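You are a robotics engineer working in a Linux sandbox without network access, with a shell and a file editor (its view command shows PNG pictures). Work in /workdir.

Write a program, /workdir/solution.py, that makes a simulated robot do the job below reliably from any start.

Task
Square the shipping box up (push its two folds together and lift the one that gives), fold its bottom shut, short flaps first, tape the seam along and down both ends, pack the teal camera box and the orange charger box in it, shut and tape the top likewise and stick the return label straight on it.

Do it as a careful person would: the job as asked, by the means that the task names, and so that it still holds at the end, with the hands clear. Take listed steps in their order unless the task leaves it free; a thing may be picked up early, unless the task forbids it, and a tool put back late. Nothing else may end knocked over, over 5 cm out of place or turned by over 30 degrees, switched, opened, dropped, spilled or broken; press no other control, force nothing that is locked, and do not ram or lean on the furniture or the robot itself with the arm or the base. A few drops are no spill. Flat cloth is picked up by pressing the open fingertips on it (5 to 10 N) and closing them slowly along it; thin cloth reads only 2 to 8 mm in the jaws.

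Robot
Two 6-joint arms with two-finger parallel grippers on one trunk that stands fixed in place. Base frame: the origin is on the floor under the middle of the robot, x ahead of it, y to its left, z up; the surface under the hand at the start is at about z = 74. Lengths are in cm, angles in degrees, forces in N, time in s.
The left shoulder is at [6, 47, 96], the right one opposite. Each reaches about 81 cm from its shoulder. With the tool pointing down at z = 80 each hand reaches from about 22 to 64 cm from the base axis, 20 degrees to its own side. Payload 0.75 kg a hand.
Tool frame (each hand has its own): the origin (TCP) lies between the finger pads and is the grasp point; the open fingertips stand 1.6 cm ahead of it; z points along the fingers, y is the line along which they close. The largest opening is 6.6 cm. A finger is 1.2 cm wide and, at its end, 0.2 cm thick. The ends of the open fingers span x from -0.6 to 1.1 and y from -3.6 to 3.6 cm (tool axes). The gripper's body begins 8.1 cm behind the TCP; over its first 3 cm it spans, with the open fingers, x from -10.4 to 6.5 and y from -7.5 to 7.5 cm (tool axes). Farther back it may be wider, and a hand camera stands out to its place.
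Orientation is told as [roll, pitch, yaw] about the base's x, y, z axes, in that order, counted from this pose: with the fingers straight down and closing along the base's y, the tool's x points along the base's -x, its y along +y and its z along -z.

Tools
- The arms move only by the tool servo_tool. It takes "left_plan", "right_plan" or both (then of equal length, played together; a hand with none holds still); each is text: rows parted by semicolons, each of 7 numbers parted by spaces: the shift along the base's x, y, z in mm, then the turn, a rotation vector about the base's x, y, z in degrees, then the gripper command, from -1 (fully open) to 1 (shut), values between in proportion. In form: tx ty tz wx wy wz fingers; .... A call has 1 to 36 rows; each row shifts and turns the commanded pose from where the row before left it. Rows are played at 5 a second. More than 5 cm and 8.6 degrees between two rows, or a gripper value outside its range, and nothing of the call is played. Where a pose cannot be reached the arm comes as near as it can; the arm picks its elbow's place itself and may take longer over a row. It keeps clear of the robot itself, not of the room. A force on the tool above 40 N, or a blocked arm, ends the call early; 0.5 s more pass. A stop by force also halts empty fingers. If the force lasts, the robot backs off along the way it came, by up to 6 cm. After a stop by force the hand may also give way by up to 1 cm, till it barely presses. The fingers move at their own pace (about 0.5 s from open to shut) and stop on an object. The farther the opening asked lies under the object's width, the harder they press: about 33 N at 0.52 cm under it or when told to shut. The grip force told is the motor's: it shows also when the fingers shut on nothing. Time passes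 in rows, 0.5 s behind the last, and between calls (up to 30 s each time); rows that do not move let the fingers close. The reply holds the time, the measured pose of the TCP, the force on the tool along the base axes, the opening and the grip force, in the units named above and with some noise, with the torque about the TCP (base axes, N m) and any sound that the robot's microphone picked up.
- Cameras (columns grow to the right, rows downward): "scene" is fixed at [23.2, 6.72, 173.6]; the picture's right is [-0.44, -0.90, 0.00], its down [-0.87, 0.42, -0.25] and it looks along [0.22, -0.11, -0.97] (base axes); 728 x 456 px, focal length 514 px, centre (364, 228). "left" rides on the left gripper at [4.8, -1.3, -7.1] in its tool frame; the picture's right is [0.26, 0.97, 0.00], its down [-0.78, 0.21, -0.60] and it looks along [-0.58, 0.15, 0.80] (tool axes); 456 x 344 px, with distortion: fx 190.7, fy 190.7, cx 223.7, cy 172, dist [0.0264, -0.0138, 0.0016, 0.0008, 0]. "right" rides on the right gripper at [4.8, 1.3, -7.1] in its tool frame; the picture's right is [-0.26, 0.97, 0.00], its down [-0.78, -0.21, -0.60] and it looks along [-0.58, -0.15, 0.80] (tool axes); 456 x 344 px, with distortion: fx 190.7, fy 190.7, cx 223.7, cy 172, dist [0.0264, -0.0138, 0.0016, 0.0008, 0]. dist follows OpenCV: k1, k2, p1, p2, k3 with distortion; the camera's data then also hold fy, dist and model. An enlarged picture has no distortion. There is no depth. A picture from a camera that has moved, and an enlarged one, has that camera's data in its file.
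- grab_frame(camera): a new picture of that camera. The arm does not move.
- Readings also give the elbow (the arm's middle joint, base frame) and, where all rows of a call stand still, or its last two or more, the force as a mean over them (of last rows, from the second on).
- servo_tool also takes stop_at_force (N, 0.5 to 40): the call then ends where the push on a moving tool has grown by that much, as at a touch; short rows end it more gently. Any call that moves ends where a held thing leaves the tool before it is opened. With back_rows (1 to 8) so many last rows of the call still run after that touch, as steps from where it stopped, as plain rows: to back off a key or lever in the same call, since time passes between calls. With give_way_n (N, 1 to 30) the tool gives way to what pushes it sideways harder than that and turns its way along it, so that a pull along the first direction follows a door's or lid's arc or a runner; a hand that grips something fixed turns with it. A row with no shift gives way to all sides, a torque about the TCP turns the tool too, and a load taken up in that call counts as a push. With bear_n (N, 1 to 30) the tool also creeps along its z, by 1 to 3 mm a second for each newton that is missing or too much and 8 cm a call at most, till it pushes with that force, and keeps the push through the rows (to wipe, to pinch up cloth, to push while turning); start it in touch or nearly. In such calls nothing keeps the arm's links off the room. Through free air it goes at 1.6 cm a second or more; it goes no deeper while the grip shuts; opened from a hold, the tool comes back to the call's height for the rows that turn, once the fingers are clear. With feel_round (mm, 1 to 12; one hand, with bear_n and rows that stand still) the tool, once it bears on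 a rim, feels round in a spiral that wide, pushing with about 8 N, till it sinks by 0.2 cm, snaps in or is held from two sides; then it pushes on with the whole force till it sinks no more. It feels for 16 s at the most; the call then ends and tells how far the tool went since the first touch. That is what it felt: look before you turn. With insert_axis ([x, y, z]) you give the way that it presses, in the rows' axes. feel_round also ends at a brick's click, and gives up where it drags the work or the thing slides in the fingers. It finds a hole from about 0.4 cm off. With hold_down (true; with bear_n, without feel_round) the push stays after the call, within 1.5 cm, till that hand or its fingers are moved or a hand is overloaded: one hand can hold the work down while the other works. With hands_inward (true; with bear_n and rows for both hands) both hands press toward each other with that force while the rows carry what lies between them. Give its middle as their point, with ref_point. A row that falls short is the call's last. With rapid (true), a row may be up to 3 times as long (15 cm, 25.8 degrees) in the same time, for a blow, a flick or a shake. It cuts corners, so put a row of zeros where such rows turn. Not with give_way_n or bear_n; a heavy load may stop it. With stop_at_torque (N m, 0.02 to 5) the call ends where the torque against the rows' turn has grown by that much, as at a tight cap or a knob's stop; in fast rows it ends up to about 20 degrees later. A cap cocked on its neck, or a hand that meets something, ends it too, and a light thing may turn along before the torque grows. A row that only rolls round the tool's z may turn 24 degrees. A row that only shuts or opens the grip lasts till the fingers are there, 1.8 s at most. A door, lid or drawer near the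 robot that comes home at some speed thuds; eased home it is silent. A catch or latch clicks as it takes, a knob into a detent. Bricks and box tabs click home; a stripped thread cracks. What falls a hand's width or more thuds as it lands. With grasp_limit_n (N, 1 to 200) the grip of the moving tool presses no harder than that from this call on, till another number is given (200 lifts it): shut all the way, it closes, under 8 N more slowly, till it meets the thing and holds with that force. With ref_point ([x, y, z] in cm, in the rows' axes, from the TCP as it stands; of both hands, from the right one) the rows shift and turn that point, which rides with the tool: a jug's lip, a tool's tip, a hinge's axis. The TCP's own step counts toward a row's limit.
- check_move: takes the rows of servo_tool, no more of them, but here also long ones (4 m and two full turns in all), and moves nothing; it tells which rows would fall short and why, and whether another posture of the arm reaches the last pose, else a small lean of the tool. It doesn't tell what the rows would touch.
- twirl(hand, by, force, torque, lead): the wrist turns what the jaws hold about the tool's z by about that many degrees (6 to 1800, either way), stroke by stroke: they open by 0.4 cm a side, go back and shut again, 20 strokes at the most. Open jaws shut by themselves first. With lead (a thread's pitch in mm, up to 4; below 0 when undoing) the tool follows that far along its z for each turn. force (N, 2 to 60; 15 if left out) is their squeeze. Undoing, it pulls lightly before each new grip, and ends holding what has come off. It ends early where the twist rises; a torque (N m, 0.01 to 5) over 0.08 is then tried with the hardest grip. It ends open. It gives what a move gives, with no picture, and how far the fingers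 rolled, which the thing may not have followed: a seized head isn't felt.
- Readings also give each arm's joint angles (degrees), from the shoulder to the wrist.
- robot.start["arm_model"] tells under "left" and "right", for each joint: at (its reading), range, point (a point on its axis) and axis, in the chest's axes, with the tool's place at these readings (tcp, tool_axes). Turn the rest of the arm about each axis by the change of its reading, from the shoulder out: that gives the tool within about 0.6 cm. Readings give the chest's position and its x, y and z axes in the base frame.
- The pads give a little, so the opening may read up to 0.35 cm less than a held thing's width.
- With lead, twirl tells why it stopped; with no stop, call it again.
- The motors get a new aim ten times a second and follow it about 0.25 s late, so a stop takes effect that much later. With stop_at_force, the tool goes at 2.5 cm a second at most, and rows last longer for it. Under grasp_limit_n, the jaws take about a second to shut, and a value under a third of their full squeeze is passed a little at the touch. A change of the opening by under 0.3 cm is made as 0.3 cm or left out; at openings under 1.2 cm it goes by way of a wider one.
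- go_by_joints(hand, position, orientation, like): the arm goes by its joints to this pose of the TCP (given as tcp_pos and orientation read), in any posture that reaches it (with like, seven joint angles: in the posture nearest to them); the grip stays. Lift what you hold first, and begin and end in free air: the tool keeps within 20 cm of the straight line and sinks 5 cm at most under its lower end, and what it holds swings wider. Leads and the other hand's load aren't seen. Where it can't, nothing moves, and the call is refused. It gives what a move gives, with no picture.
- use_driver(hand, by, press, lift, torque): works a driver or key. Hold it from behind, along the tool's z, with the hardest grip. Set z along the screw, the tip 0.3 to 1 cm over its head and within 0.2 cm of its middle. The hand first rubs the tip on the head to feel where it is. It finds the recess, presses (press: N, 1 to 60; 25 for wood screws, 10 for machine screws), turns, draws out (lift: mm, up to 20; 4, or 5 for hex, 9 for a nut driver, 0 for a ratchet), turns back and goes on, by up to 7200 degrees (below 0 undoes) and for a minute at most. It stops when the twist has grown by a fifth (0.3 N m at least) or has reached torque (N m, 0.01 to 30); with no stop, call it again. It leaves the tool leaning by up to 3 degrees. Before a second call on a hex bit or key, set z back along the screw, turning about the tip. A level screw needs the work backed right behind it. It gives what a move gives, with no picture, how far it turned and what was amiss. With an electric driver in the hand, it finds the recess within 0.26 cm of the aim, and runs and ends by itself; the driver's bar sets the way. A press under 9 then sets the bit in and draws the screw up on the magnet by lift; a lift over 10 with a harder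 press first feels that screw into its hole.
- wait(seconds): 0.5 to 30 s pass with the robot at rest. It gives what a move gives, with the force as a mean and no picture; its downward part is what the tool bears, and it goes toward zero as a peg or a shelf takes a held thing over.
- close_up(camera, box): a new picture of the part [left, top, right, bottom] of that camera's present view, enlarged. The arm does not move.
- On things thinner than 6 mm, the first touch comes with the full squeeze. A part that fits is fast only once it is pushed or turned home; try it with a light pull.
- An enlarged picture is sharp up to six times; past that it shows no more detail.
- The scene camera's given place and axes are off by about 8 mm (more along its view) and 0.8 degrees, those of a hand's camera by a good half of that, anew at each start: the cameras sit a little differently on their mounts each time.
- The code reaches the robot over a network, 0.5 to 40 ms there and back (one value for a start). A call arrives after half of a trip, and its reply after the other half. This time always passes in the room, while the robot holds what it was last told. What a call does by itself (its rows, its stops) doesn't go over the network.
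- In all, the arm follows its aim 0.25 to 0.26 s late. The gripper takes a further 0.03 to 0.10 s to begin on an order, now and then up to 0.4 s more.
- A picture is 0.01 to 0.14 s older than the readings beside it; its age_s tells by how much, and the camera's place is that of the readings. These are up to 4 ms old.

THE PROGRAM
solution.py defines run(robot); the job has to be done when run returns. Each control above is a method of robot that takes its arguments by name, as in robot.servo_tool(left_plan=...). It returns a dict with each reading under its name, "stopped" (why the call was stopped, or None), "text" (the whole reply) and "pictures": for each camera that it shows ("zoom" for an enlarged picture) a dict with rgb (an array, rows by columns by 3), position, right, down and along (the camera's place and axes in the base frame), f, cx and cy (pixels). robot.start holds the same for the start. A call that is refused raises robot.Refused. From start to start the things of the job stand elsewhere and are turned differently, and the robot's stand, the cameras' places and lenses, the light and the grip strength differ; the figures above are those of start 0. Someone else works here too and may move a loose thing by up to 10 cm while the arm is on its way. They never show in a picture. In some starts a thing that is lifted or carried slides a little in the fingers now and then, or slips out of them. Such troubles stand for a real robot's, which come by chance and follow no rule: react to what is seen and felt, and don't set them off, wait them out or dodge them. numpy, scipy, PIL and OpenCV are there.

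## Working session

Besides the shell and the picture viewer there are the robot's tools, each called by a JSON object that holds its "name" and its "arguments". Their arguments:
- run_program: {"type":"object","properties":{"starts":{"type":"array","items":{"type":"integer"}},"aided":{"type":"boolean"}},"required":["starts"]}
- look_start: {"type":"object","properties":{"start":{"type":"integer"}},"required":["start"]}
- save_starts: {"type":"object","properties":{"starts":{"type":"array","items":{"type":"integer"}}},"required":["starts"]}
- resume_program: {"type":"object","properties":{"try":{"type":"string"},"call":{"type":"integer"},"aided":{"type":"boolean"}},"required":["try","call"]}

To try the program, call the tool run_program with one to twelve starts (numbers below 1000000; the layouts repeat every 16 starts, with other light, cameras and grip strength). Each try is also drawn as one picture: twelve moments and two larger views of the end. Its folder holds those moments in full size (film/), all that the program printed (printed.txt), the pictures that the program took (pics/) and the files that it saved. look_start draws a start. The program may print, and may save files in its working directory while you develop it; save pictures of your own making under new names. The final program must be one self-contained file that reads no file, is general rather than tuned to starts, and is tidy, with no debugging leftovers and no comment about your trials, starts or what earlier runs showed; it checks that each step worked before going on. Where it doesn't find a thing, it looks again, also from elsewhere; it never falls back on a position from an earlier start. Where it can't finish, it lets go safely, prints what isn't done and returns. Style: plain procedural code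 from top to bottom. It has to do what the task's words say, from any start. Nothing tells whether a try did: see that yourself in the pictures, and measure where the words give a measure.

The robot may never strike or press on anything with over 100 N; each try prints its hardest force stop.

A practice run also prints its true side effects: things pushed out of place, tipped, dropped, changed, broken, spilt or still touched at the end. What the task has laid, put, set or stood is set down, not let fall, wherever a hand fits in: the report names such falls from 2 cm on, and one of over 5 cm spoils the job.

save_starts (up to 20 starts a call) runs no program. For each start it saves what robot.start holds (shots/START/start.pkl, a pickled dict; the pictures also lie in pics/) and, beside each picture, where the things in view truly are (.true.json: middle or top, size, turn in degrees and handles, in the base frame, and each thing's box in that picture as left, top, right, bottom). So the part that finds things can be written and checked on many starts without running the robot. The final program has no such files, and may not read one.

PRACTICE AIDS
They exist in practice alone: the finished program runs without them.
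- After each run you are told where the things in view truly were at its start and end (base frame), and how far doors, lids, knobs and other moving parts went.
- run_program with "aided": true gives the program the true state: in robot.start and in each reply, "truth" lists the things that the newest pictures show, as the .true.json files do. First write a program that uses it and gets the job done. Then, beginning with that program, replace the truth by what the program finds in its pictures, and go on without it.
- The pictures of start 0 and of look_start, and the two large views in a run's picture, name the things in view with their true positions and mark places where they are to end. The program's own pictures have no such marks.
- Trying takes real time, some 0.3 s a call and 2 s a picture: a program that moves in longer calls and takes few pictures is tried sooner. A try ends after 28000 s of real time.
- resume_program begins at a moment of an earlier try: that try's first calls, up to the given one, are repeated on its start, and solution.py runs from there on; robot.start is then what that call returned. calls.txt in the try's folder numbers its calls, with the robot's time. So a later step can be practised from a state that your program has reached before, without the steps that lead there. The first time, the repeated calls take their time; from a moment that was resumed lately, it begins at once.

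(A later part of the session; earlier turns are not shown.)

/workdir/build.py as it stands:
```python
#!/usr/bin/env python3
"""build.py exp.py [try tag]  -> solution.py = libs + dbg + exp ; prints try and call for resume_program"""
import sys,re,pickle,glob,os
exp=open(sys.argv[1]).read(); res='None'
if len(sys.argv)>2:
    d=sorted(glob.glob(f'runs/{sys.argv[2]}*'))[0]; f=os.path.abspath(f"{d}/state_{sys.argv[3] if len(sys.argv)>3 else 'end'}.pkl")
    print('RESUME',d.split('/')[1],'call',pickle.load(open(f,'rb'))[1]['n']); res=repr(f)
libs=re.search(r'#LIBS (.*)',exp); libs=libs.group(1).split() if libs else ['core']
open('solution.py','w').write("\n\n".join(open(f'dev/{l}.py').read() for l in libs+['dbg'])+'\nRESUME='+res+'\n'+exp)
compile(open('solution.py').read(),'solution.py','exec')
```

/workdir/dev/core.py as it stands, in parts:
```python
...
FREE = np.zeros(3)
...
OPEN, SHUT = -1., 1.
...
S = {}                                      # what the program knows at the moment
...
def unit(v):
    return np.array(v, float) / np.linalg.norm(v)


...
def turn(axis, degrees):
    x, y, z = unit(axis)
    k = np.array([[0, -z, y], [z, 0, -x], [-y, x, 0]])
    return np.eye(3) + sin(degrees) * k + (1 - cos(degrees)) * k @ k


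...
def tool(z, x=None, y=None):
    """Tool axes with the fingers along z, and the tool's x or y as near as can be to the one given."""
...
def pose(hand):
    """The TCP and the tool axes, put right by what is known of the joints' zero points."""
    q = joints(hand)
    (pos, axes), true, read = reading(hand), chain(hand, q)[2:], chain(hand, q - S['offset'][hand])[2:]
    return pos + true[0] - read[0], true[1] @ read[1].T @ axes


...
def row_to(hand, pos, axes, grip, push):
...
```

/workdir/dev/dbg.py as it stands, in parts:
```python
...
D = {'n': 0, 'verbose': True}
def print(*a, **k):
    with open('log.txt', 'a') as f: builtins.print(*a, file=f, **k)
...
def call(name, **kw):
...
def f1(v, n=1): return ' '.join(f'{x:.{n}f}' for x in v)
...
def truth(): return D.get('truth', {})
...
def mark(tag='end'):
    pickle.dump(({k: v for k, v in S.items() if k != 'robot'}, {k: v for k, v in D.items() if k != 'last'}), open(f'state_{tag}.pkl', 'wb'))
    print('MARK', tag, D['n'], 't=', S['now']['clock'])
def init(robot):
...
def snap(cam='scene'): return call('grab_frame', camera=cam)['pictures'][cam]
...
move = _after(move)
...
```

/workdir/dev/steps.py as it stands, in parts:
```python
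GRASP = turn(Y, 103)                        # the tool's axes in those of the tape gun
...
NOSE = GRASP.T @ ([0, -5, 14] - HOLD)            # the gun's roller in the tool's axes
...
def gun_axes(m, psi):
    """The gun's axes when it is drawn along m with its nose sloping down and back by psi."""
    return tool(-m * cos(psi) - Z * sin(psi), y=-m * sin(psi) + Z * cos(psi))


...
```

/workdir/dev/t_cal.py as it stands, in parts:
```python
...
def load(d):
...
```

```bash
cd /workdir && python3 - <<'E'
import pickle,numpy as np
np.set_printoptions(precision=2,suppress=True)
for i in range(16):
    s=pickle.load(open(f'shots/{i}/start.pkl','rb')); p=s['pictures']['scene']
    print(i,np.array(p['position']),np.array(p['along']),np.array(p['right']),round(p['f']),p['rgb'].shape, s['chest position'])
E
ls runs/072_start3 | grep png | tr '\n' ' '; ./crop 072 150,60,620,420 1.45 2 196 201 227 236
```

```text
0 [ 23.2    6.72 173.6 ] [ 0.22 -0.11 -0.97] [-0.44 -0.9   0.  ] 514 (456, 728, 3) [0.02, -0.0, 96.0]
1 [ 27.76  -4.48 169.37] [ 0.29 -0.03 -0.96] [-0.1 -1.   0. ] 527 (456, 728, 3) [-0.01, 0.01, 96.0]
2 [ 30.1   14.87 169.72] [ 0.15 -0.27 -0.95] [-0.87 -0.49  0.  ] 545 (456, 728, 3) [-0.0, -0.02, 95.99]
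3 [ 22.09   6.64 177.86] [ 0.26  0.03 -0.96] [ 0.1  -0.99  0.  ] 425 (456, 728, 3) [-0.02, 0.02, 96.0]
4 [ 24.63   1.14 174.08] [ 0.2  -0.03 -0.98] [-0.13 -0.99  0.  ] 532 (456, 728, 3) [0.02, 0.01, 96.0]
5 [ 28.32  -0.76 175.55] [ 0.15  0.01 -0.99] [ 0.04 -1.    0.  ] 540 (456, 728, 3) [-0.0, 0.01, 96.01]
6 [ 20.12  19.09 171.39] [ 0.24 -0.16 -0.96] [-0.56 -0.83  0.  ] 462 (456, 728, 3) [-0.02, -0.0, 95.98]
7 [ 22.71 -20.34 172.66] [ 0.3   0.18 -0.94] [ 0.52 -0.86  0.  ] 564 (456, 728, 3) [0.01, 0.01, 96.01]
8 [  7.47 -28.74 167.99] [ 0.39  0.2  -0.9 ] [ 0.45 -0.89  0.  ] 534 (456, 728, 3) [-0.01, -0.0, 95.98]
9 [  5.06  -2.79 170.89] [ 0.33 -0.03 -0.94] [-0.1  -0.99  0.  ] 622 (456, 728, 3) [0.0, 0.0, 96.01]
10 [ 18.81  13.65 173.53] [ 0.22 -0.05 -0.97] [-0.22 -0.98  0.  ] 517 (456, 728, 3) [-0.0, -0.0, 96.01]
11 [ 27.35  -5.77 175.81] [ 0.17  0.01 -0.98] [ 0.05 -1.    0.  ] 557 (456, 728, 3) [0.0, 0.0, 96.0]
12 [-13.9   53.37 177.22] [ 0.49 -0.47 -0.74] [-0.69 -0.72  0.  ] 626 (456, 728, 3) [-0.0, 0.0, 96.01]
13 [ 30.6  -11.55 173.  ] [ 0.22  0.05 -0.97] [ 0.21 -0.98  0.  ] 626 (456, 728, 3) [-0.02, 0.0, 96.0]
14 [  7.78 -61.95 140.2 ] [ 0.46  0.65 -0.6 ] [ 0.82 -0.57  0.  ] 512 (456, 728, 3) [-0.01, 0.02, 95.99]
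15 [ 24.82 -13.44 172.94] [ 0.17  0.1  -0.98] [ 0.51 -0.86  0.  ] 484 (456, 728, 3) [0.0, 0.01, 96.02]
film.png p180_s.png p188_s.png p190_s.png p192_s.png p194_s.png p196_s.png p199_s.png p201_s.png p203_s.png p205_s.png p207_s.png p209_s.png p211_s.png p213_s.png p215_s.png p217_s.png p219_s.png p221_s.png p223_s.png p225_s.png p227_s.png p230_s.png p232_s.png p234_s.png p236_s.png p238_s.png p240_s.png p242_s.png p244_s.png p246_s.png p248_s.png p250_s.png p252_s.png p254_s.png p256_s.png p258_s.png p260_s.png p262_s.png p264_s.png p266_s.png p268_s.png p270_s.png p275_s.png p280_s.png p286_zr.png 
```

View /workdir/pics/m.png

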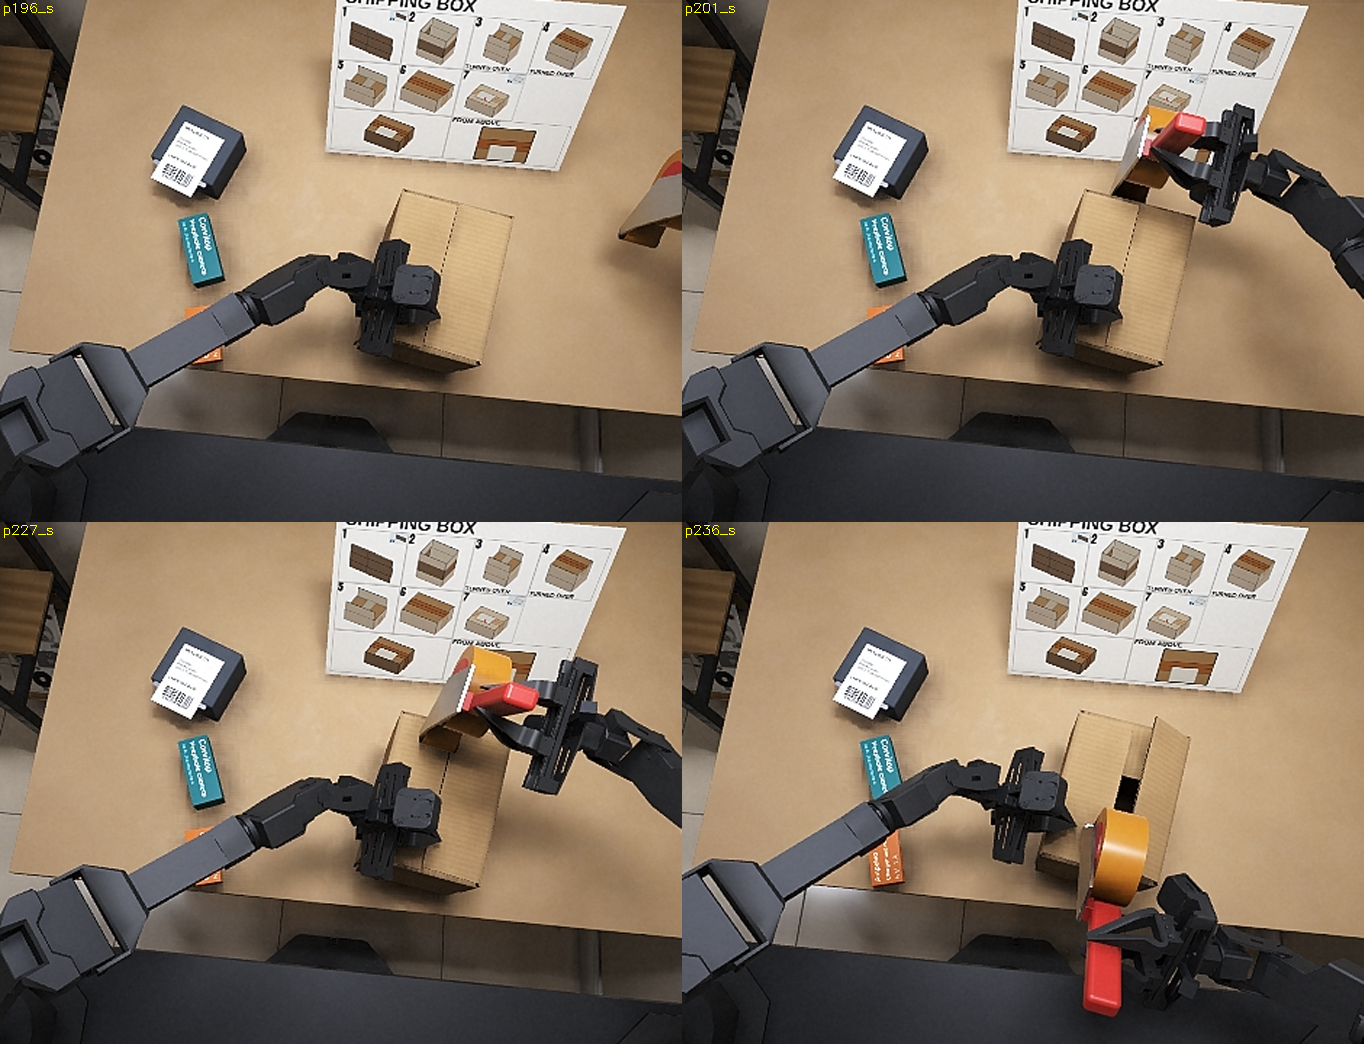

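```bash
cd /workdir && cat > dev/e39.py <<'E'
#LIBS core stub steps
def true_roller(c,m):
    snap(); t=truth().get('red tape gun'); p,R=pose('right')
    cc=np.array(t['centre']); d=R.T@(cc-np.array(t['handles'][0])); a=unit([d[0],0,d[2]]); G=tool(a,y=Y); pry=math.degrees(math.asin(d[1]/np.linalg.norm(d)))-10.25
    G=R@turn(G[:,0],-pry)@G; P=cc+G@[0,-5,14]-c; v=np.cross(m,Z)
    return np.array([P@m,P@v,P[2]]), math.degrees(math.atan2(d[0],d[2])), pry
def exp(robot):
    init(robot); c,m=S['box']; v=np.cross(m,Z); rim=18.3; steer=0.
    def at(s, z, psi, push=FREE):
        axes = gun_axes(m, psi) @ GRASP
        return c + s * m + steer * v + (rim + z) * Z - axes @ NOSE, axes, None, push
    def roller():
        pos, axes = pose('right')
        return np.array([m, v, Z]) @ (pos + axes @ NOSE - c)
    def draw(*way, step=.4):
        r=move(right=[at(*p) for p in way], step=step, twist=3); P,phi,pry=true_roller(c,m)
        print(D['n'],'read',f1(roller()),'true',f1(P),'phi %.1f pry %.0f'%(phi,pry),'Tz %.2f'%(S['now']['right_wrist_torque']@pose('right')[1][:,2]),r.get('heard'))
        return P
    snap('right')
    pos, axes = at(-14.8, -7, 80)[:2]
    move(right=[(pos - 14 * v, axes), (pos,)], step=1.5, twist=4)
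    P=draw((-14.5,-7,80)); steer-=P[1]; P=draw((-14,-7,80)); snap('right'); mark('beside')
    draw((-13.2,-7,80),(-12.65,-7,80,4*m)); draw((-12.65,-7,80,8*m))
    for z in (-6,-5,-4,-3,-2,-1,.2): draw((-12.65,z,80,8.5*m))
    snap('right'); mark('corner')
    draw((-12.65, .2, 80, 3 * m))
    draw((-12.65, 2.6, 80, m), (-10.3, 2.6, 80), (-10.3, 1.3, 80), (-10.3, 1.3, 80, -5 * Z))
    draw((-9.3, 1.3, 80, -9 * Z), (-6.3, 1.3, 78, -9 * Z)); snap('right'); mark('on')
E
python3 build.py dev/e39.py 072 gun
```

```text
RESUME 072_start3 call 196
```

{"name": "resume_program", "arguments": {"try": "072_start3", "call": 196, "aided": true}}

```text
start 3: the program ran to its end; ended at 376 s after 33 calls; force stops 0; side effects: parcel back bottom is still touched; parcel front bottom is still touched; tape gun is still touched; picture: runs/073_start3/film.png
truly, at the start (base frame, cm): shipping box middle [41.5, 0.0, 74.2], turned -70.0 degrees; teal camera box middle [47.2, 26.9, 76.1], turned -158.0 degrees; shipping box inside top [37.3, -1.5, 82.3], turned -70.0 degrees; orange charger box middle [33.0, 24.6, 75.7], turned 14.0 degrees; return label middle [61.4, 30.5, 81.5], turned -112.0 degrees; shipping box left bottom flap middle [32.3, -0.1, 74.8], turned to 0.0 degrees (shut 90.0, open 0.0); shipping box front bottom flap middle [32.9, -3.1, 74.2], turned to 0.0 degrees (shut 90.0, open 0.0); shipping box left wall middle [40.5, 2.8, 74.8], turned to 2.0 degrees (shut 90.0, open 0.0); shipping box back bottom flap middle [38.3, -18.2, 75.1], turned to 0.0 degrees (shut 90.0, open 0.0); shipping box back wall middle [46.9, -15.1, 75.1], turned to 178.0 degrees (shut 90.0, open 0.0); shipping box left top flap middle [48.7, 5.8, 74.8], turned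 to 0.0 degrees (shut 90.0, open 0.0); shipping box front top flap middle [50.1, 3.0, 74.2], turned to 0.0 degrees (shut 90.0, open 0.0); shipping box back top flap middle [55.5, -12.0, 75.1], turned to 0.0 degrees (shut 90.0, open 0.0); label feeder middle [63.8, 29.5, 77.7], turned -112.0 degrees
truly, at the end (base frame, cm): shipping box middle [41.6, -18.5, 87.1], turned -11.0 degrees; teal camera box middle [47.1, 27.0, 76.1], turned -159.0 degrees; shipping box inside top [43.2, -10.6, 91.6], turned -11.0 degrees; orange charger box middle [33.0, 24.6, 75.7], turned 14.0 degrees; return label middle [61.4, 30.5, 81.5], turned -112.0 degrees; shipping box left bottom flap middle [36.0, -9.0, 91.4], turned to 95.0 degrees (shut 90.0, open 0.0); shipping box back bottom flap middle [43.5, -6.4, 92.4], turned to 87.7 degrees (shut 90.0, open 0.0); shipping box front bottom flap middle [42.4, -14.6, 92.1], turned to 90.6 degrees (shut 90.0, open 0.0); shipping box left wall middle [32.0, -8.3, 87.1], turned to 91.6 degrees (shut 90.0, open 0.0); red tape gun middle [54.4, -14.0, 106.4], turned -4.0 degrees; shipping box back wall middle [44.4, -2.4, 87.2], turned to 88.3 degrees (shut 90.0, open 0.0); shipping box right bottom flap middle [50.0, -12.0, 91.2], turned to 98.2 degrees (shut 90.0, open 0.0); shipping box left top flap middle [32.0, -8.2, 78.4], turned to 0.0 degrees (shut 90.0, open 0.0); shipping box back top flap middle [44.4, -2.3, 78.0], turned to -0.3 degrees (shut 90.0, open 0.0); shipping box leaflet middle [77.7, -13.2, 87.3], turned -90.0 degrees
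truly, parts that move: shipping box left bottom flap turns from 90 (shut) to 0 (open) degrees: 0 at the start, 0 to 95 on the way, 95 at the end; shipping box front bottom flap turns from 90 (shut) to 0 (open) degrees: 0 at the start, 0 to 90.6 on the way, 90.6 at the end; shipping box left wall turns from 90 (shut) to 0 (open) degrees: 2 at the start, 2 to 91.7 on the way, 91.6 at the end; shipping box back bottom flap turns from 90 (shut) to 0 (open) degrees: 0 at the start, 0 to 87.7 on the way, 87.7 at the end; shipping box back wall turns from 90 (shut) to 0 (open) degrees: 178 at the start, 88.3 to 178 on the way, 88.3 at the end; shipping box left top flap turns from 90 (shut) to 0 (open) degrees: 0 at the start, 0 to 0 on the way, 0 at the end; shipping box front top flap turns from 90 (shut) to 0 (open) degrees: 0 at the start, 0 to 8.9 on the way, 8.9 at the end; shipping box back top flap turns from 90 (shut) to 0 (open) degrees: 0 at the start, -0.3 to 0 on the way, -0.3 at the end
```

```bash
cd /workdir && ./l 073 170; ./m 073 3 1 'p*_r*'
```

```text
== 073_start3
200 read -14.4 -0.3 11.9 true -14.9 0.9 11.5 phi -100.9 pry 0 Tz 0.15 None
202 read -13.9 -1.2 11.2 true -14.4 0.2 10.9 phi -100.4 pry -0 Tz 0.21 None
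MARK beside 203 t= 356.6
205 read -12.0 -1.1 11.2 true -12.7 0.2 10.8 phi -100.6 pry 0 Tz -0.30 None
207 read -11.2 -1.2 11.2 true -12.7 0.1 10.8 phi -100.7 pry 3 Tz -0.72 None
209 read -11.0 -1.2 12.0 true -12.7 0.3 11.5 phi -100.2 pry 3 Tz -0.78 None
211 read -11.0 -1.1 13.0 true -12.7 0.3 12.6 phi -100.4 pry 3 Tz -0.70 None
213 read -11.0 -1.1 14.0 true -12.5 0.4 13.6 phi -100.4 pry 3 Tz -0.71 None
215 read -10.9 -1.0 15.0 true -12.6 0.6 14.6 phi -100.0 pry 3 Tz -0.78 None
217 read -10.9 -1.0 16.1 true -12.6 0.6 15.6 phi -99.9 pry 3 Tz -0.77 None
219 read -10.9 -1.0 17.0 true -12.6 0.6 16.5 phi -99.8 pry 3 Tz -0.72 None
221 read -10.9 -0.9 18.3 true -12.7 0.5 17.9 phi -100.6 pry 4 Tz -0.71 None
MARK corner 222 t= 367.2
224 read -11.7 -1.1 18.5 true -12.5 0.4 18.0 phi -100.5 pry 1 Tz -0.03 None
[225] >> heard: rip
226 read -10.9 -1.2 19.9 true -11.5 0.4 19.5 phi -99.9 pry 0 Tz -0.14 rip
[227] >> heard: rip
228 read -8.9 -3.0 17.7 true -12.6 -0.4 17.6 phi -96.6 pry 8 Tz -0.85 rip
MARK on 229 t= 375.7
```

View /workdir/pics/m.png

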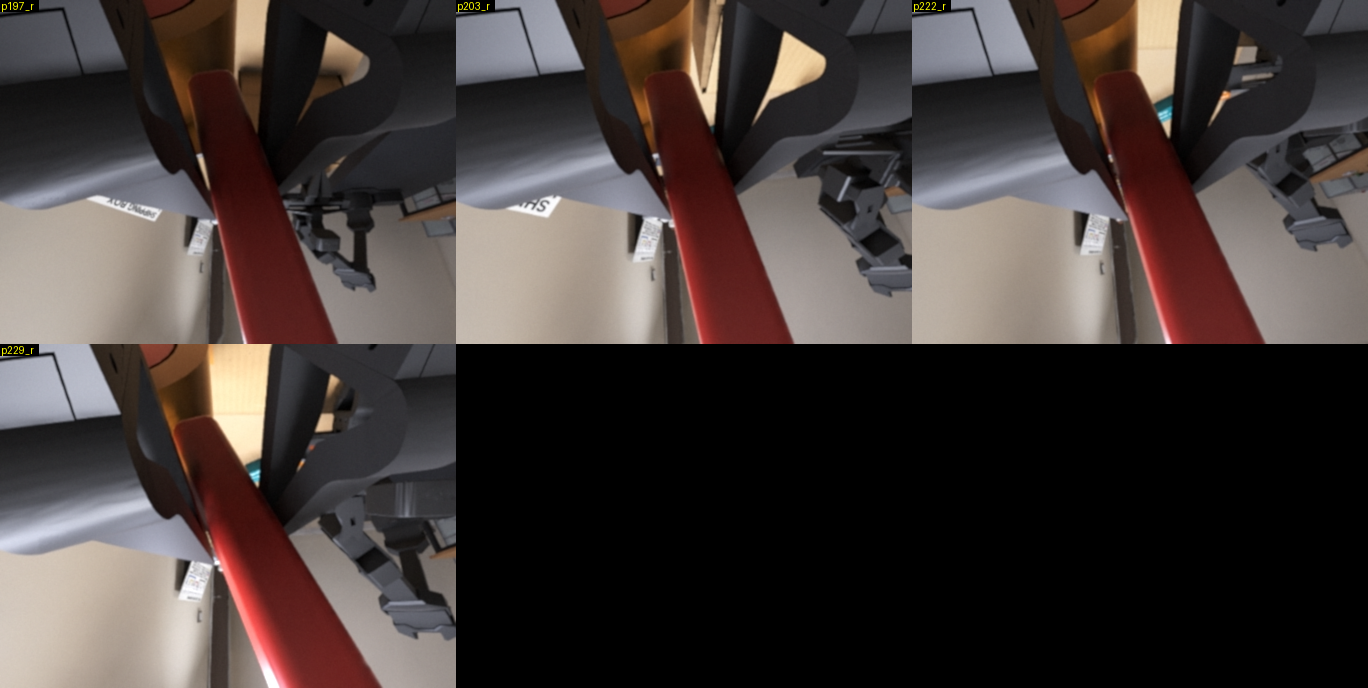

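```bash
cd /workdir && for r in 068 069 070 061 063; do ./l $r 150 | grep -v "^$" | head -34; done; cat dev/e36.py
```

```text
== 068_start3
[196] (80, 5) s,v,z= -12.5 1.2 13.5 Tz=-0.60 psi=79 pry=2 F= -4 1 -1 box 41.7 -18.5 87.1 -11.0 90.6 87.7
   w 2.18
[197] >> heard: rip
[198] (80, 8) s,v,z= -12.6 1.4 13.5 Tz=-0.62 psi=78 pry=6 F= -5 0 0 box 41.7 -18.5 87.1 -11.0 90.6 87.7
   w 2.25
== 069_start3
[195] >> heard: rip
[196] (72, 8) s,v,z= -12.6 1.1 15.1 Tz=-0.57 psi=70 pry=5 F= -4 -0 1 box 41.7 -18.5 87.1 -11.0 90.6 87.7
   w 2.25 -9.0
== 070_start3
[180] T c=41.7 -18.5 87.1 yaw=-11 tilt=90 bF=91 bK=88 bL=95 bR=98 tF=9 wK=88 wL=92 wR=92
[187] gun phi=-103 pry=-1 h=2.6 0.4 -0.0 roller=64.5 -45.9 76.9 w=2.19 F=4 1 5
[189] gun phi=-103 pry=0 h=2.7 0.5 0.4 roller=61.9 -45.4 76.8 w=2.17 F=2 -0 -9
[191] gun phi=-101 pry=-0 h=2.8 0.4 0.7 roller=57.8 -44.1 76.0 w=2.17 F=-10 2 -0
[193] gun phi=-102 pry=-0 h=2.6 -0.3 1.2 roller=51.7 -40.5 75.3 w=2.17 F=2 -0 -0
[195] gun phi=-102 pry=-0 h=2.5 -0.4 1.3 roller=52.2 -40.5 87.2 w=2.17 F=2 -1 -11
MARK gun 195 t= 348.8
[197]  s,v,z= -14.3 1.8 14.0 Tz=-0.01 psi=79 pry=-0 F= 12 -8 -2 box 41.7 -18.5 87.1 -11.0 90.6 87.7
MARK beside 197 t= 353.6
[208] 13 s,v,z= -12.5 2.9 12.4 Tz=-0.04 psi=79 pry=1 F= 0 0 0 box 41.7 -18.5 87.1 -11.0 90.6 87.7
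[210]  s,v,z= -12.4 3.6 16.7 Tz=-0.80 psi=78 pry=11 F= -7 1 -11 box 41.6 -18.5 87.1 -11.0 90.6 87.7
[212]  s,v,z= -12.7 2.9 16.6 Tz=-0.04 psi=79 pry=3 F= -5 2 -12 box 41.6 -18.5 87.1 -11.0 90.6 87.7
edge -10.572497669921924
[214]  s,v,z= -11.7 2.7 19.2 Tz=-0.31 psi=76 pry=2 F= -15 8 -3 box 41.6 -18.5 87.1 -11.0 90.6 87.7
[216]  s,v,z= -12.7 2.0 16.6 Tz=-0.86 psi=64 pry=11 F= -18 6 -8 box 41.6 -18.5 87.1 -11.0 90.6 87.7
MARK aside 217 t= 385.2
[219]  s,v,z= -5.5 1.2 16.9 Tz=-0.74 psi=57 pry=7 F= -15 6 -8 box 34.3 -8.1 87.1 -30.0 90.4 79.4
[221]  s,v,z= 3.7 0.6 19.6 Tz=-0.35 psi=36 pry=12 F= -8 8 -4 box 34.3 -8.1 87.1 -30.0 90.4 79.5
MARK top 221 t= 396.6
[237] dropped s,v,z= 11.4 1.0 19.6 Tz=-0.35 psi=34 pry=11 F= -5 8 -4 box 34.3 -8.0 87.1 -30.0 90.4 79.5
MARK dropped 237 t= 408.3
[239]  s,v,z= 10.5 1.1 19.7 Tz=0.03 psi=33 pry=1 F= 1 -3 1 box 34.3 -8.0 87.1 -30.0 90.4 79.5
[241]  s,v,z= 9.2 0.7 19.6 Tz=-0.68 psi=27 pry=3 F= 0 1 8 box 34.3 -8.0 87.1 -30.0 90.4 79.5
[243]  s,v,z= 7.7 -0.0 19.6 Tz=-0.78 psi=21 pry=9 F= 1 -0 7 box 34.4 -8.0 87.1 -30.0 90.4 79.5
MARK down 243 t= 414.1
[245]  s,v,z= 7.2 0.1 19.7 Tz=-0.83 psi=24 pry=9 F= 3 -0 -5 box 34.4 -8.0 87.1 -30.0 90.4 79.5
[247]  s,v,z= 6.6 -0.3 19.6 Tz=-0.88 psi=28 pry=10 F= 3 -0 -3 box 34.4 -8.0 87.1 -30.0 90.4 79.5
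[249]  s,v,z= 5.8 -0.4 19.7 Tz=-0.87 psi=31 pry=11 F= 4 -3 2 box 34.4 -7.9 87.1 -30.0 90.4 79.5
[251]  s,v,z= 5.0 -0.6 19.6 Tz=-1.05 psi=34 pry=12 F= 4 -1 2 box 34.5 -7.7 87.1 -30.0 90.4 79.4
[253]  s,v,z= 4.3 -0.5 19.5 Tz=-1.22 psi=37 pry=13 F= 4 -6 6 box 34.7 -7.5 87.1 -30.0 90.4 79.3
[255]  s,v,z= 3.0 -1.1 19.5 Tz=-1.25 psi=39 pry=15 F= 7 -6 10 box 34.8 -7.2 87.1 -30.0 90.4 78.8
[257]  s,v,z= 18.9 -1.9 21.2 Tz=0.22 psi=67 pry=-5 F= -1 4 -12 box 34.6 -7.6 87.1 -30.0 90.4 79.1
MARK taped 257 t= 427.9
== 061_start3
[217] >> heard: rip
[218]  s,v,z= -12.7 0.6 17.6 Tz=-0.48 psi=78 pry=4 F= -9 4 -10 box 39.9 -15.1 87.1 -17.0 91.1 88.2
[220]  s,v,z= -9.9 1.2 19.9 Tz=0.21 psi=83 pry=2 F= -1 2 -10 box 39.9 -15.1 87.1 -17.0 91.1 88.2
[222]  s,v,z= -9.2 0.8 19.9 Tz=0.02 psi=81 pry=1 F= -13 11 -1 box 40.0 -15.1 87.1 -17.0 91.1 88.2
[223] >> heard: snap, rip
[224]  s,v,z= -9.3 0.7 19.5 Tz=0.03 psi=80 pry=2 F= -9 9 7 box 40.0 -15.1 87.1 -17.0 91.1 90.9
[225] >> heard: rip
[226]  s,v,z= -6.9 0.4 19.5 Tz=-0.03 psi=79 pry=1 F= -10 8 4 box 40.0 -15.1 87.1 -17.0 91.1 90.9
MARK top 227 t= 384.1
[228] L p=38.2 1.0 94.2 e=0.3 -0.1 0.8 eR=-1 -0 1 F=-4 2 19 w=0.0
[229]  s,v,z= -6.5 0.4 19.6 Tz=0.02 psi=80 pry=1 F= -8 6 4 box 40.0 -14.9 87.1 -17.0 90.9 90.8
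MARK aside 229 t= 389.2
[230] >> heard: rip
[231]  s,v,z= -2.1 0.3 19.6 Tz=-0.07 psi=79 pry=1 F= -9 8 6 box 40.1 -14.7 87.1 -17.0 90.9 90.8
[232] >> heard: rip, rip
[233]  s,v,z= 3.8 0.1 19.6 Tz=-0.03 psi=79 pry=1 F= -8 7 5 box 40.1 -14.7 87.1 -17.0 90.9 90.8
[234] >> heard: rip, rip
[235]  s,v,z= 9.8 -0.1 19.6 Tz=0.03 psi=79 pry=1 F= -3 5 2 box 40.1 -14.6 87.1 -17.0 90.9 90.8
MARK near 236 t= 397.9
== 063_start3
[231] up s,v,z= -6.5 0.2 20.6 Tz=0.01 psi=79 pry=1 F= -13 11 -0 box 40.1 -14.5 87.1 -17.0 83.4 90.8
[233] 1 s,v,z= -6.3 -0.2 19.6 Tz=-0.20 psi=77 pry=1 F= -8 7 7 box 40.2 -14.2 87.1 -17.0 90.7 90.8
[235] up s,v,z= -4.0 0.2 20.7 Tz=0.18 psi=78 pry=1 F= -11 11 -1 box 40.2 -14.2 87.1 -17.0 82.8 90.8
[236] >> heard: rip
[237] 1.5 s,v,z= -3.8 -0.2 19.6 Tz=-0.11 psi=77 pry=1 F= -9 7 6 box 40.3 -14.0 87.1 -17.0 90.7 90.8
[238] >> heard: rip
[239] up s,v,z= -1.1 0.0 20.5 Tz=0.21 psi=79 pry=1 F= -9 10 -3 box 40.3 -14.0 87.1 -17.0 90.7 90.8
[240] >> heard: rip
[241] 2 s,v,z= -0.7 -0.2 19.6 Tz=-0.06 psi=77 pry=1 F= -8 7 6 box 40.3 -14.0 87.1 -17.0 90.7 90.8
[243] up s,v,z= 2.9 0.0 20.6 Tz=0.24 psi=78 pry=1 F= -8 12 -2 box 40.3 -14.0 87.1 -17.0 90.7 90.8
[244] >> heard: rip
[245] 3 s,v,z= 3.4 -0.2 19.7 Tz=-0.08 psi=78 pry=0 F= -7 7 5 box 40.3 -14.1 87.1 -17.0 90.7 90.8
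[247] up s,v,z= 7.8 -0.0 20.7 Tz=0.21 psi=78 pry=1 F= -7 12 -2 box 40.3 -14.1 87.1 -17.0 90.7 90.8
[248] >> heard: rip
[249] 4 s,v,z= 8.1 -0.1 19.6 Tz=-0.05 psi=77 pry=1 F= -7 6 6 box 40.3 -14.1 87.1 -17.0 90.7 90.8
#LIBS core stub steps
def exp(robot):
    init(robot); D['strict']=False
    rng=np.random.default_rng(START); park(*HANDS)
    for k in range(16):
        for h in HANDS:
            q=np.append(HOME,(rng.uniform(-165,165), rng.choice([-1,1])*rng.uniform(20,95), rng.uniform(-165,165)))
            t=S['now']['clock']; swing(h,q); e=np.abs(joints(h)-q).max()
            if e>4: print(h, f1(q[3:],0), f1(joints(h)[3:],0))
    print('t',S['now']['clock'])
```

```bash
cd /workdir && cat >> dev/dbg.py <<'E'
def true_roller(c,m):
    snap(); t=truth().get('red tape gun'); p,R=pose('right')
    if not t: return np.zeros(3),0,0
    cc=np.array(t['centre']); d=R.T@(cc-np.array(t['handles'][0])); a=unit([d[0],0,d[2]]); G=tool(a,y=Y); pry=math.degrees(math.asin(d[1]/np.linalg.norm(d)))-10.25
    G=R@turn(G[:,0],-pry)@G; P=cc+G@[0,-5,14]-c; v=np.cross(m,Z)
    return np.array([P@m,P@v,P[2]]), math.degrees(math.atan2(d[0],d[2])), pry
E
cat > dev/gunlib.py <<'E'
def gl():
    c,m=S['box']; return c,m,np.cross(m,Z),S.get('rim',18.3)
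def at(s, z, psi, push=FREE):
    c,m,v,rim=gl(); axes = gun_axes(m, psi) @ GRASP
    return c + s * m + S.get('steer',0) * v + (rim + z) * Z - axes @ NOSE, axes, None, push
def roller():
    c,m,v,rim=gl(); pos, axes = pose('right')
    return np.array([m, v, Z]) @ (pos + axes @ NOSE - c)
def draw(*way, step=.4):
    c,m,v,rim=gl()
    r=move(right=[at(*p) for p in way], step=step, twist=3); P,phi,pry=true_roller(c,m)
    print(D['n'],'%.0fN'%np.linalg.norm(S['push']['right']),'read',f1(roller()),'true',f1(P),'phi %.1f pry %.1f w %.2f'%(phi,pry,S['now']['right_width']),'Tz %.2f'%(S['now']['right_wrist_torque']@pose('right')[1][:,2]),r.get('heard') or '')
    return P
E
cat > dev/e39.py <<'E'
#LIBS core stub steps gunlib
def exp(robot):
    init(robot); c,m,v,rim=gl(); S['steer']=-1.1
    draw((-13.2,-4.5,80),(-12.65,-4.5,80,4*m))
    for k,f in enumerate((7,8.5,10,11.5,13)):
        draw((-12.65,-4.5+.4*k,80,f*m))
    for z in (-2,-1,.2): draw((-12.65,z,80,12*m))
    mark('corner')
E
python3 build.py dev/e39.py 073 beside
```

```text
RESUME 073_start3 call 203
```

{"name": "resume_program", "arguments": {"try": "073_start3", "call": 203, "aided": true}}

```text
start 3: the program ran to its end; ended at 367 s after 18 calls; force stops 0; side effects: parcel back bottom is still touched; parcel front bottom is still touched; tape gun is still touched; picture: runs/074_start3/film.png
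truly, at the start (base frame, cm): shipping box middle [41.5, 0.0, 74.2], turned -70.0 degrees; teal camera box middle [47.2, 26.9, 76.1], turned -158.0 degrees; shipping box inside top [37.3, -1.5, 82.3], turned -70.0 degrees; orange charger box middle [33.0, 24.6, 75.7], turned 14.0 degrees; return label middle [61.4, 30.5, 81.5], turned -112.0 degrees; shipping box left bottom flap middle [32.3, -0.1, 74.8], turned to 0.0 degrees (shut 90.0, open 0.0); shipping box front bottom flap middle [32.9, -3.1, 74.2], turned to 0.0 degrees (shut 90.0, open 0.0); shipping box left wall middle [40.5, 2.8, 74.8], turned to 2.0 degrees (shut 90.0, open 0.0); shipping box back bottom flap middle [38.3, -18.2, 75.1], turned to 0.0 degrees (shut 90.0, open 0.0); shipping box back wall middle [46.9, -15.1, 75.1], turned to 178.0 degrees (shut 90.0, open 0.0); shipping box left top flap middle [48.7, 5.8, 74.8], turned to 0.0 degrees (shut 90.0, open 0.0); shipping box front top flap middle [50.1, 3.0, 74.2], turned to 0.0 degrees (shut 90.0, open 0.0); shipping box back top flap middle [55.5, -12.0, 75.1], turned to 0.0 degrees (shut 90.0, open 0.0); label feeder middle [63.8, 29.5, 77.7], turned -112.0 degrees
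truly, at the end (base frame, cm): shipping box middle [41.6, -18.5, 87.1], turned -11.0 degrees; teal camera box middle [47.1, 27.0, 76.1], turned -159.0 degrees; shipping box inside top [43.2, -10.5, 91.6], turned -11.0 degrees; orange charger box middle [33.0, 24.6, 75.7], turned 14.0 degrees; return label middle [61.4, 30.5, 81.5], turned -112.0 degrees; shipping box left bottom flap middle [36.0, -9.0, 91.4], turned to 95.0 degrees (shut 90.0, open 0.0); shipping box back bottom flap middle [43.6, -6.4, 92.4], turned to 87.7 degrees (shut 90.0, open 0.0); shipping box front bottom flap middle [42.4, -14.6, 92.1], turned to 90.6 degrees (shut 90.0, open 0.0); shipping box left wall middle [32.0, -8.3, 87.1], turned to 91.7 degrees (shut 90.0, open 0.0); red tape gun middle [57.9, -13.0, 106.4], turned 5.0 degrees; shipping box back wall middle [44.4, -2.4, 87.2], turned to 88.3 degrees (shut 90.0, open 0.0); shipping box right bottom flap middle [50.0, -12.0, 91.2], turned to 98.2 degrees (shut 90.0, open 0.0); shipping box left top flap middle [32.0, -8.2, 78.4], turned to 0.0 degrees (shut 90.0, open 0.0); shipping box back top flap middle [44.4, -2.3, 78.0], turned to -0.2 degrees (shut 90.0, open 0.0); shipping box leaflet middle [77.7, -13.2, 87.3], turned -90.0 degrees
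truly, parts that move: shipping box left bottom flap turns from 90 (shut) to 0 (open) degrees: 0 at the start, 0 to 95 on the way, 95 at the end; shipping box front bottom flap turns from 90 (shut) to 0 (open) degrees: 0 at the start, 0 to 90.6 on the way, 90.6 at the end; shipping box left wall turns from 90 (shut) to 0 (open) degrees: 2 at the start, 2 to 91.7 on the way, 91.7 at the end; shipping box back bottom flap turns from 90 (shut) to 0 (open) degrees: 0 at the start, 0 to 87.7 on the way, 87.7 at the end; shipping box back wall turns from 90 (shut) to 0 (open) degrees: 178 at the start, 88.3 to 178 on the way, 88.3 at the end; shipping box left top flap turns from 90 (shut) to 0 (open) degrees: 0 at the start, 0 to 0 on the way, 0 at the end; shipping box front top flap turns from 90 (shut) to 0 (open) degrees: 0 at the start, 0 to 8.9 on the way, 8.9 at the end; shipping box back top flap turns from 90 (shut) to 0 (open) degrees: 0 at the start, -0.2 to 0 on the way, -0.2 at the end
```

```bash
cd /workdir && ./l 074 170
```

```text
== 074_start3
[204] >> heard: rip
205 4N read -12.0 -1.3 13.7 true -12.7 -0.0 13.3 phi -100.5 pry 0.5 w 2.17 Tz -0.39 rip
207 7N read -11.6 -1.3 13.7 true -12.4 -0.1 13.3 phi -100.8 pry 0.9 w 2.18 Tz -0.65 
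209 8N read -11.0 -1.4 13.8 true -12.6 0.0 13.3 phi -100.6 pry 2.8 w 2.21 Tz -0.79 
211 10N read -10.5 -1.2 14.4 true -12.6 0.3 13.9 phi -100.4 pry 4.4 w 2.25 Tz -0.83 
213 11N read -9.8 -1.1 14.7 true -12.7 0.4 14.1 phi -100.6 pry 6.5 w 2.29 Tz -0.85 
215 13N read -9.2 -1.0 15.1 true -12.6 0.5 14.4 phi -100.7 pry 7.6 w 2.33 Tz -0.88 
[216] >> heard: rip
217 12N read -9.3 -1.0 16.2 true -12.7 0.5 15.5 phi -100.7 pry 8.1 w 2.33 Tz -0.70 rip
219 12N read -9.2 -0.9 17.2 true -12.7 0.6 16.5 phi -100.7 pry 8.1 w 2.33 Tz -0.73 
221 12N read -9.2 -0.8 18.4 true -12.7 0.8 17.7 phi -100.4 pry 8.0 w 2.33 Tz -0.72 
MARK corner 221 t= 366.6
```

```bash
cd /workdir && cat > dev/e39.py <<'E'
#LIBS core stub steps gunlib
def exp(robot):
    init(robot); c,m,v,rim=gl(); S['steer']=-1.1
    for z in (-8,-7.2,-6.5,-6,-5.5,-5,-4.5,-4):
        move(right=[at(-13.6,z,80)],step=.6)
        draw((-13.2,z,80),(-12.65,z,80,5*m))
        if 'rip' in str(S['now'].get('heard')): break
        move(right=[at(-13.6,z,80)],step=.6)
    mark('caught')
    for z in np.arange(z+.5,.3,.5): draw((-12.65,z,80,6*m))
    mark('corner')
E
python3 build.py dev/e39.py 073 beside
```

```text
RESUME 073_start3 call 203
```

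{"name": "resume_program", "arguments": {"try": "073_start3", "call": 203, "aided": true}}

```text
start 3: the program ran to its end; ended at 389 s after 48 calls; force stops 0; side effects: parcel back bottom is still touched; parcel front bottom is still touched; tape gun is still touched; picture: runs/075_start3/film.png
truly, at the start (base frame, cm): shipping box middle [41.5, 0.0, 74.2], turned -70.0 degrees; teal camera box middle [47.2, 26.9, 76.1], turned -158.0 degrees; shipping box inside top [37.3, -1.5, 82.3], turned -70.0 degrees; orange charger box middle [33.0, 24.6, 75.7], turned 14.0 degrees; return label middle [61.4, 30.5, 81.5], turned -112.0 degrees; shipping box left bottom flap middle [32.3, -0.1, 74.8], turned to 0.0 degrees (shut 90.0, open 0.0); shipping box front bottom flap middle [32.9, -3.1, 74.2], turned to 0.0 degrees (shut 90.0, open 0.0); shipping box left wall middle [40.5, 2.8, 74.8], turned to 2.0 degrees (shut 90.0, open 0.0); shipping box back bottom flap middle [38.3, -18.2, 75.1], turned to 0.0 degrees (shut 90.0, open 0.0); shipping box back wall middle [46.9, -15.1, 75.1], turned to 178.0 degrees (shut 90.0, open 0.0); shipping box left top flap middle [48.7, 5.8, 74.8], turned to 0.0 degrees (shut 90.0, open 0.0); shipping box front top flap middle [50.1, 3.0, 74.2], turned to 0.0 degrees (shut 90.0, open 0.0); shipping box back top flap middle [55.5, -12.0, 75.1], turned to 0.0 degrees (shut 90.0, open 0.0); label feeder middle [63.8, 29.5, 77.7], turned -112.0 degrees
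truly, at the end (base frame, cm): shipping box middle [41.6, -18.5, 87.1], turned -11.0 degrees; teal camera box middle [47.1, 27.0, 76.1], turned -159.0 degrees; shipping box inside top [43.2, -10.5, 91.6], turned -11.0 degrees; orange charger box middle [33.0, 24.6, 75.7], turned 14.0 degrees; return label middle [61.4, 30.5, 81.5], turned -112.0 degrees; shipping box left bottom flap middle [36.0, -9.0, 91.4], turned to 95.0 degrees (shut 90.0, open 0.0); shipping box back bottom flap middle [43.6, -6.4, 92.4], turned to 87.7 degrees (shut 90.0, open 0.0); shipping box front bottom flap middle [42.4, -14.6, 92.1], turned to 90.6 degrees (shut 90.0, open 0.0); shipping box left wall middle [32.0, -8.3, 87.1], turned to 91.6 degrees (shut 90.0, open 0.0); red tape gun middle [58.2, -13.5, 106.2], turned 10.0 degrees; shipping box back wall middle [44.4, -2.4, 87.1], turned to 88.4 degrees (shut 90.0, open 0.0); shipping box right bottom flap middle [50.0, -12.0, 91.2], turned to 98.2 degrees (shut 90.0, open 0.0); shipping box left top flap middle [32.0, -8.2, 78.4], turned to 0.0 degrees (shut 90.0, open 0.0); shipping box back top flap middle [44.4, -2.3, 78.0], turned to -0.2 degrees (shut 90.0, open 0.0); shipping box leaflet middle [77.7, -13.2, 87.3], turned -90.0 degrees
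truly, parts that move: shipping box left bottom flap turns from 90 (shut) to 0 (open) degrees: 0 at the start, 0 to 95 on the way, 95 at the end; shipping box front bottom flap turns from 90 (shut) to 0 (open) degrees: 0 at the start, 0 to 90.6 on the way, 90.6 at the end; shipping box left wall turns from 90 (shut) to 0 (open) degrees: 2 at the start, 2 to 91.7 on the way, 91.6 at the end; shipping box back bottom flap turns from 90 (shut) to 0 (open) degrees: 0 at the start, 0 to 87.7 on the way, 87.7 at the end; shipping box back wall turns from 90 (shut) to 0 (open) degrees: 178 at the start, 88.3 to 178 on the way, 88.4 at the end; shipping box left top flap turns from 90 (shut) to 0 (open) degrees: 0 at the start, 0 to 0 on the way, 0 at the end; shipping box front top flap turns from 90 (shut) to 0 (open) degrees: 0 at the start, 0 to 0 on the way, 0 at the end; shipping box back top flap turns from 90 (shut) to 0 (open) degrees: 0 at the start, -0.2 to 0 on the way, -0.2 at the end
```

```bash
cd /workdir && ./l 075 170
```

```text
== 075_start3
206 5N read -11.8 -1.4 10.2 true -12.6 0.0 9.8 phi -100.4 pry 0.6 w 2.17 Tz -0.47 
210 5N read -11.8 -1.2 11.0 true -12.7 0.2 10.5 phi -100.4 pry 1.1 w 2.17 Tz -0.56 
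214 5N read -11.7 -1.2 11.6 true -12.7 0.1 11.2 phi -100.5 pry 1.1 w 2.17 Tz -0.48 
218 5N read -11.7 -1.2 12.1 true -12.6 0.1 11.7 phi -100.5 pry 0.7 w 2.17 Tz -0.52 
222 5N read -11.7 -1.3 12.6 true -12.6 0.1 12.2 phi -100.4 pry 0.8 w 2.17 Tz -0.52 
226 5N read -11.7 -1.2 13.2 true -12.5 0.4 12.7 phi -99.9 pry 0.7 w 2.17 Tz -0.53 
230 5N read -11.7 -1.3 13.7 true -12.5 0.3 13.2 phi -99.8 pry 0.7 w 2.17 Tz -0.56 
234 5N read -11.7 -1.3 14.2 true -12.5 0.5 13.6 phi -99.3 pry 0.6 w 2.17 Tz -0.54 
MARK caught 235 t= 380.4
237 6N read -11.6 -1.3 14.6 true -12.6 0.4 14.0 phi -99.8 pry 1.0 w 2.17 Tz -0.63 
239 6N read -11.6 -1.2 15.1 true -12.5 0.6 14.5 phi -99.2 pry 1.0 w 2.17 Tz -0.50 
241 6N read -11.6 -1.3 15.6 true -12.6 0.6 15.0 phi -99.2 pry 1.1 w 2.17 Tz -0.54 
243 6N read -11.6 -1.3 16.1 true -12.5 0.4 15.5 phi -99.7 pry 1.1 w 2.17 Tz -0.59 
245 6N read -11.6 -1.3 16.6 true -12.6 0.7 16.1 phi -99.0 pry 1.1 w 2.17 Tz -0.47 
247 6N read -11.6 -1.2 17.3 true -12.6 0.6 16.7 phi -99.2 pry 1.1 w 2.17 Tz -0.49 
249 6N read -11.6 -1.3 17.6 true -12.5 0.6 17.1 phi -99.1 pry 1.2 w 2.17 Tz -0.58 
251 6N read -11.6 -1.2 18.2 true -12.7 0.7 17.6 phi -99.2 pry 1.6 w 2.17 Tz -0.54 
MARK corner 251 t= 388.5
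```

```bash
cd /workdir && python3 - <<'E'
import glob,json,collections
g=collections.defaultdict(list)
for f in glob.glob('runs/*/data.jsonl'):
    st=int(f.split('start')[1].split('/')[0])
    for l in open(f):
        r=json.loads(l)['r']
        for h in('left','right'):
            if r.get(h+'_grasp_force',0)>15: g[st,h].append(r[h+'_grasp_force'])
import numpy as np
for k in sorted(g): print(k,len(g[k]),np.percentile(g[k],[10,50,90]).round(1))
E
cat > dev/e39.py <<'E'
#LIBS core stub steps gunlib
def tap(z,f,off=1.5):
    c,m,v,rim=gl()
    move(right=[at(-12.65-off,z,80)],step=.6)
    r=call('servo_tool',right_plan=row_to('right',*at(-12.65,z,80)[:2],SHUT,f*m)); P,phi,pry=true_roller(c,m)
    print(D['n'],'tap read',f1(roller()),'true',f1(P),'phi %.1f pry %.1f w %.2f'%(phi,pry,S['now']['right_width']),r.get('heard') or '')
    return 'rip' in str(r.get('heard'))
def exp(robot):
    init(robot); c,m,v,rim=gl(); S['steer']=-1.1
    for z in (-8,-7,-6.2,-5.5,-4.8,-4.1,-3.4):
        if tap(z,5): break
    mark('caught')
    for z in np.arange(z+.5,.3,.5): draw((-12.65,z,80,7*m))
    mark('corner')
E
python3 build.py dev/e39.py 073 beside
```

```text
(2, 'left') 48 [23.7 24.1 24.3]
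(2, 'right') 48 [22.4 22.8 23.2]
(3, 'left') 857 [20.6 23.3 29.3]
(3, 'right') 874 [20.9 29.2 30.3]
(5, 'left') 95 [25.4 25.8 26.1]
(5, 'right') 81 [25.5 25.8 26.2]
(10, 'left') 172 [25.4 25.8 26.1]
(10, 'right') 174 [25.1 25.5 25.8]
(11, 'left') 111 [25.5 25.8 26.2]
(11, 'right') 83 [24.9 25.2 25.6]
(19, 'left') 9 [15.1 15.2 15.3]
(19, 'right') 64 [15.4 15.9 20.2]
(26, 'left') 40 [24.8 25.2 25.5]
(26, 'right') 16 [25.4 25.6 25.8]
RESUME 073_start3 call 203
```

{"name": "resume_program", "arguments": {"try": "073_start3", "call": 203, "aided": true}}

```text
start 3: the program ran to its end; ended at 378 s after 35 calls; force stops 0; side effects: parcel back bottom is still touched; parcel front bottom is still touched; tape gun is still touched; picture: runs/076_start3/film.png
truly, at the start (base frame, cm): shipping box middle [41.5, 0.0, 74.2], turned -70.0 degrees; teal camera box middle [47.2, 26.9, 76.1], turned -158.0 degrees; shipping box inside top [37.3, -1.5, 82.3], turned -70.0 degrees; orange charger box middle [33.0, 24.6, 75.7], turned 14.0 degrees; return label middle [61.4, 30.5, 81.5], turned -112.0 degrees; shipping box left bottom flap middle [32.3, -0.1, 74.8], turned to 0.0 degrees (shut 90.0, open 0.0); shipping box front bottom flap middle [32.9, -3.1, 74.2], turned to 0.0 degrees (shut 90.0, open 0.0); shipping box left wall middle [40.5, 2.8, 74.8], turned to 2.0 degrees (shut 90.0, open 0.0); shipping box back bottom flap middle [38.3, -18.2, 75.1], turned to 0.0 degrees (shut 90.0, open 0.0); shipping box back wall middle [46.9, -15.1, 75.1], turned to 178.0 degrees (shut 90.0, open 0.0); shipping box left top flap middle [48.7, 5.8, 74.8], turned to 0.0 degrees (shut 90.0, open 0.0); shipping box front top flap middle [50.1,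 3.0, 74.2], turned to 0.0 degrees (shut 90.0, open 0.0); shipping box back top flap middle [55.5, -12.0, 75.1], turned to 0.0 degrees (shut 90.0, open 0.0); label feeder middle [63.8, 29.5, 77.7], turned -112.0 degrees
truly, at the end (base frame, cm): shipping box middle [41.6, -18.5, 87.1], turned -11.0 degrees; teal camera box middle [47.1, 27.0, 76.1], turned -159.0 degrees; shipping box inside top [43.2, -10.5, 91.6], turned -11.0 degrees; orange charger box middle [33.0, 24.6, 75.7], turned 14.0 degrees; return label middle [61.4, 30.5, 81.5], turned -112.0 degrees; shipping box left bottom flap middle [36.0, -9.0, 91.4], turned to 95.0 degrees (shut 90.0, open 0.0); shipping box back bottom flap middle [43.5, -6.4, 92.4], turned to 87.7 degrees (shut 90.0, open 0.0); shipping box front bottom flap middle [42.4, -14.6, 92.1], turned to 90.6 degrees (shut 90.0, open 0.0); shipping box left wall middle [32.0, -8.3, 87.1], turned to 91.7 degrees (shut 90.0, open 0.0); red tape gun middle [58.1, -13.6, 106.3], turned 4.0 degrees; shipping box back wall middle [44.4, -2.4, 87.2], turned to 88.3 degrees (shut 90.0, open 0.0); shipping box right bottom flap middle [50.0, -12.0, 91.2], turned to 98.2 degrees (shut 90.0, open 0.0); shipping box left top flap middle [32.0, -8.2, 78.4], turned to 0.0 degrees (shut 90.0, open 0.0); shipping box back top flap middle [44.4, -2.3, 78.0], turned to -0.3 degrees (shut 90.0, open 0.0); shipping box leaflet middle [77.7, -13.2, 87.3], turned -90.0 degrees
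truly, parts that move: shipping box left bottom flap turns from 90 (shut) to 0 (open) degrees: 0 at the start, 0 to 95 on the way, 95 at the end; shipping box front bottom flap turns from 90 (shut) to 0 (open) degrees: 0 at the start, 0 to 90.6 on the way, 90.6 at the end; shipping box left wall turns from 90 (shut) to 0 (open) degrees: 2 at the start, 2 to 91.7 on the way, 91.7 at the end; shipping box back bottom flap turns from 90 (shut) to 0 (open) degrees: 0 at the start, 0 to 87.7 on the way, 87.7 at the end; shipping box back wall turns from 90 (shut) to 0 (open) degrees: 178 at the start, 88.3 to 178 on the way, 88.3 at the end; shipping box left top flap turns from 90 (shut) to 0 (open) degrees: 0 at the start, 0 to 0 on the way, 0 at the end; shipping box front top flap turns from 90 (shut) to 0 (open) degrees: 0 at the start, 0 to 0 on the way, 0 at the end; shipping box back top flap turns from 90 (shut) to 0 (open) degrees: 0 at the start, -0.3 to 0 on the way, -0.3 at the end
```

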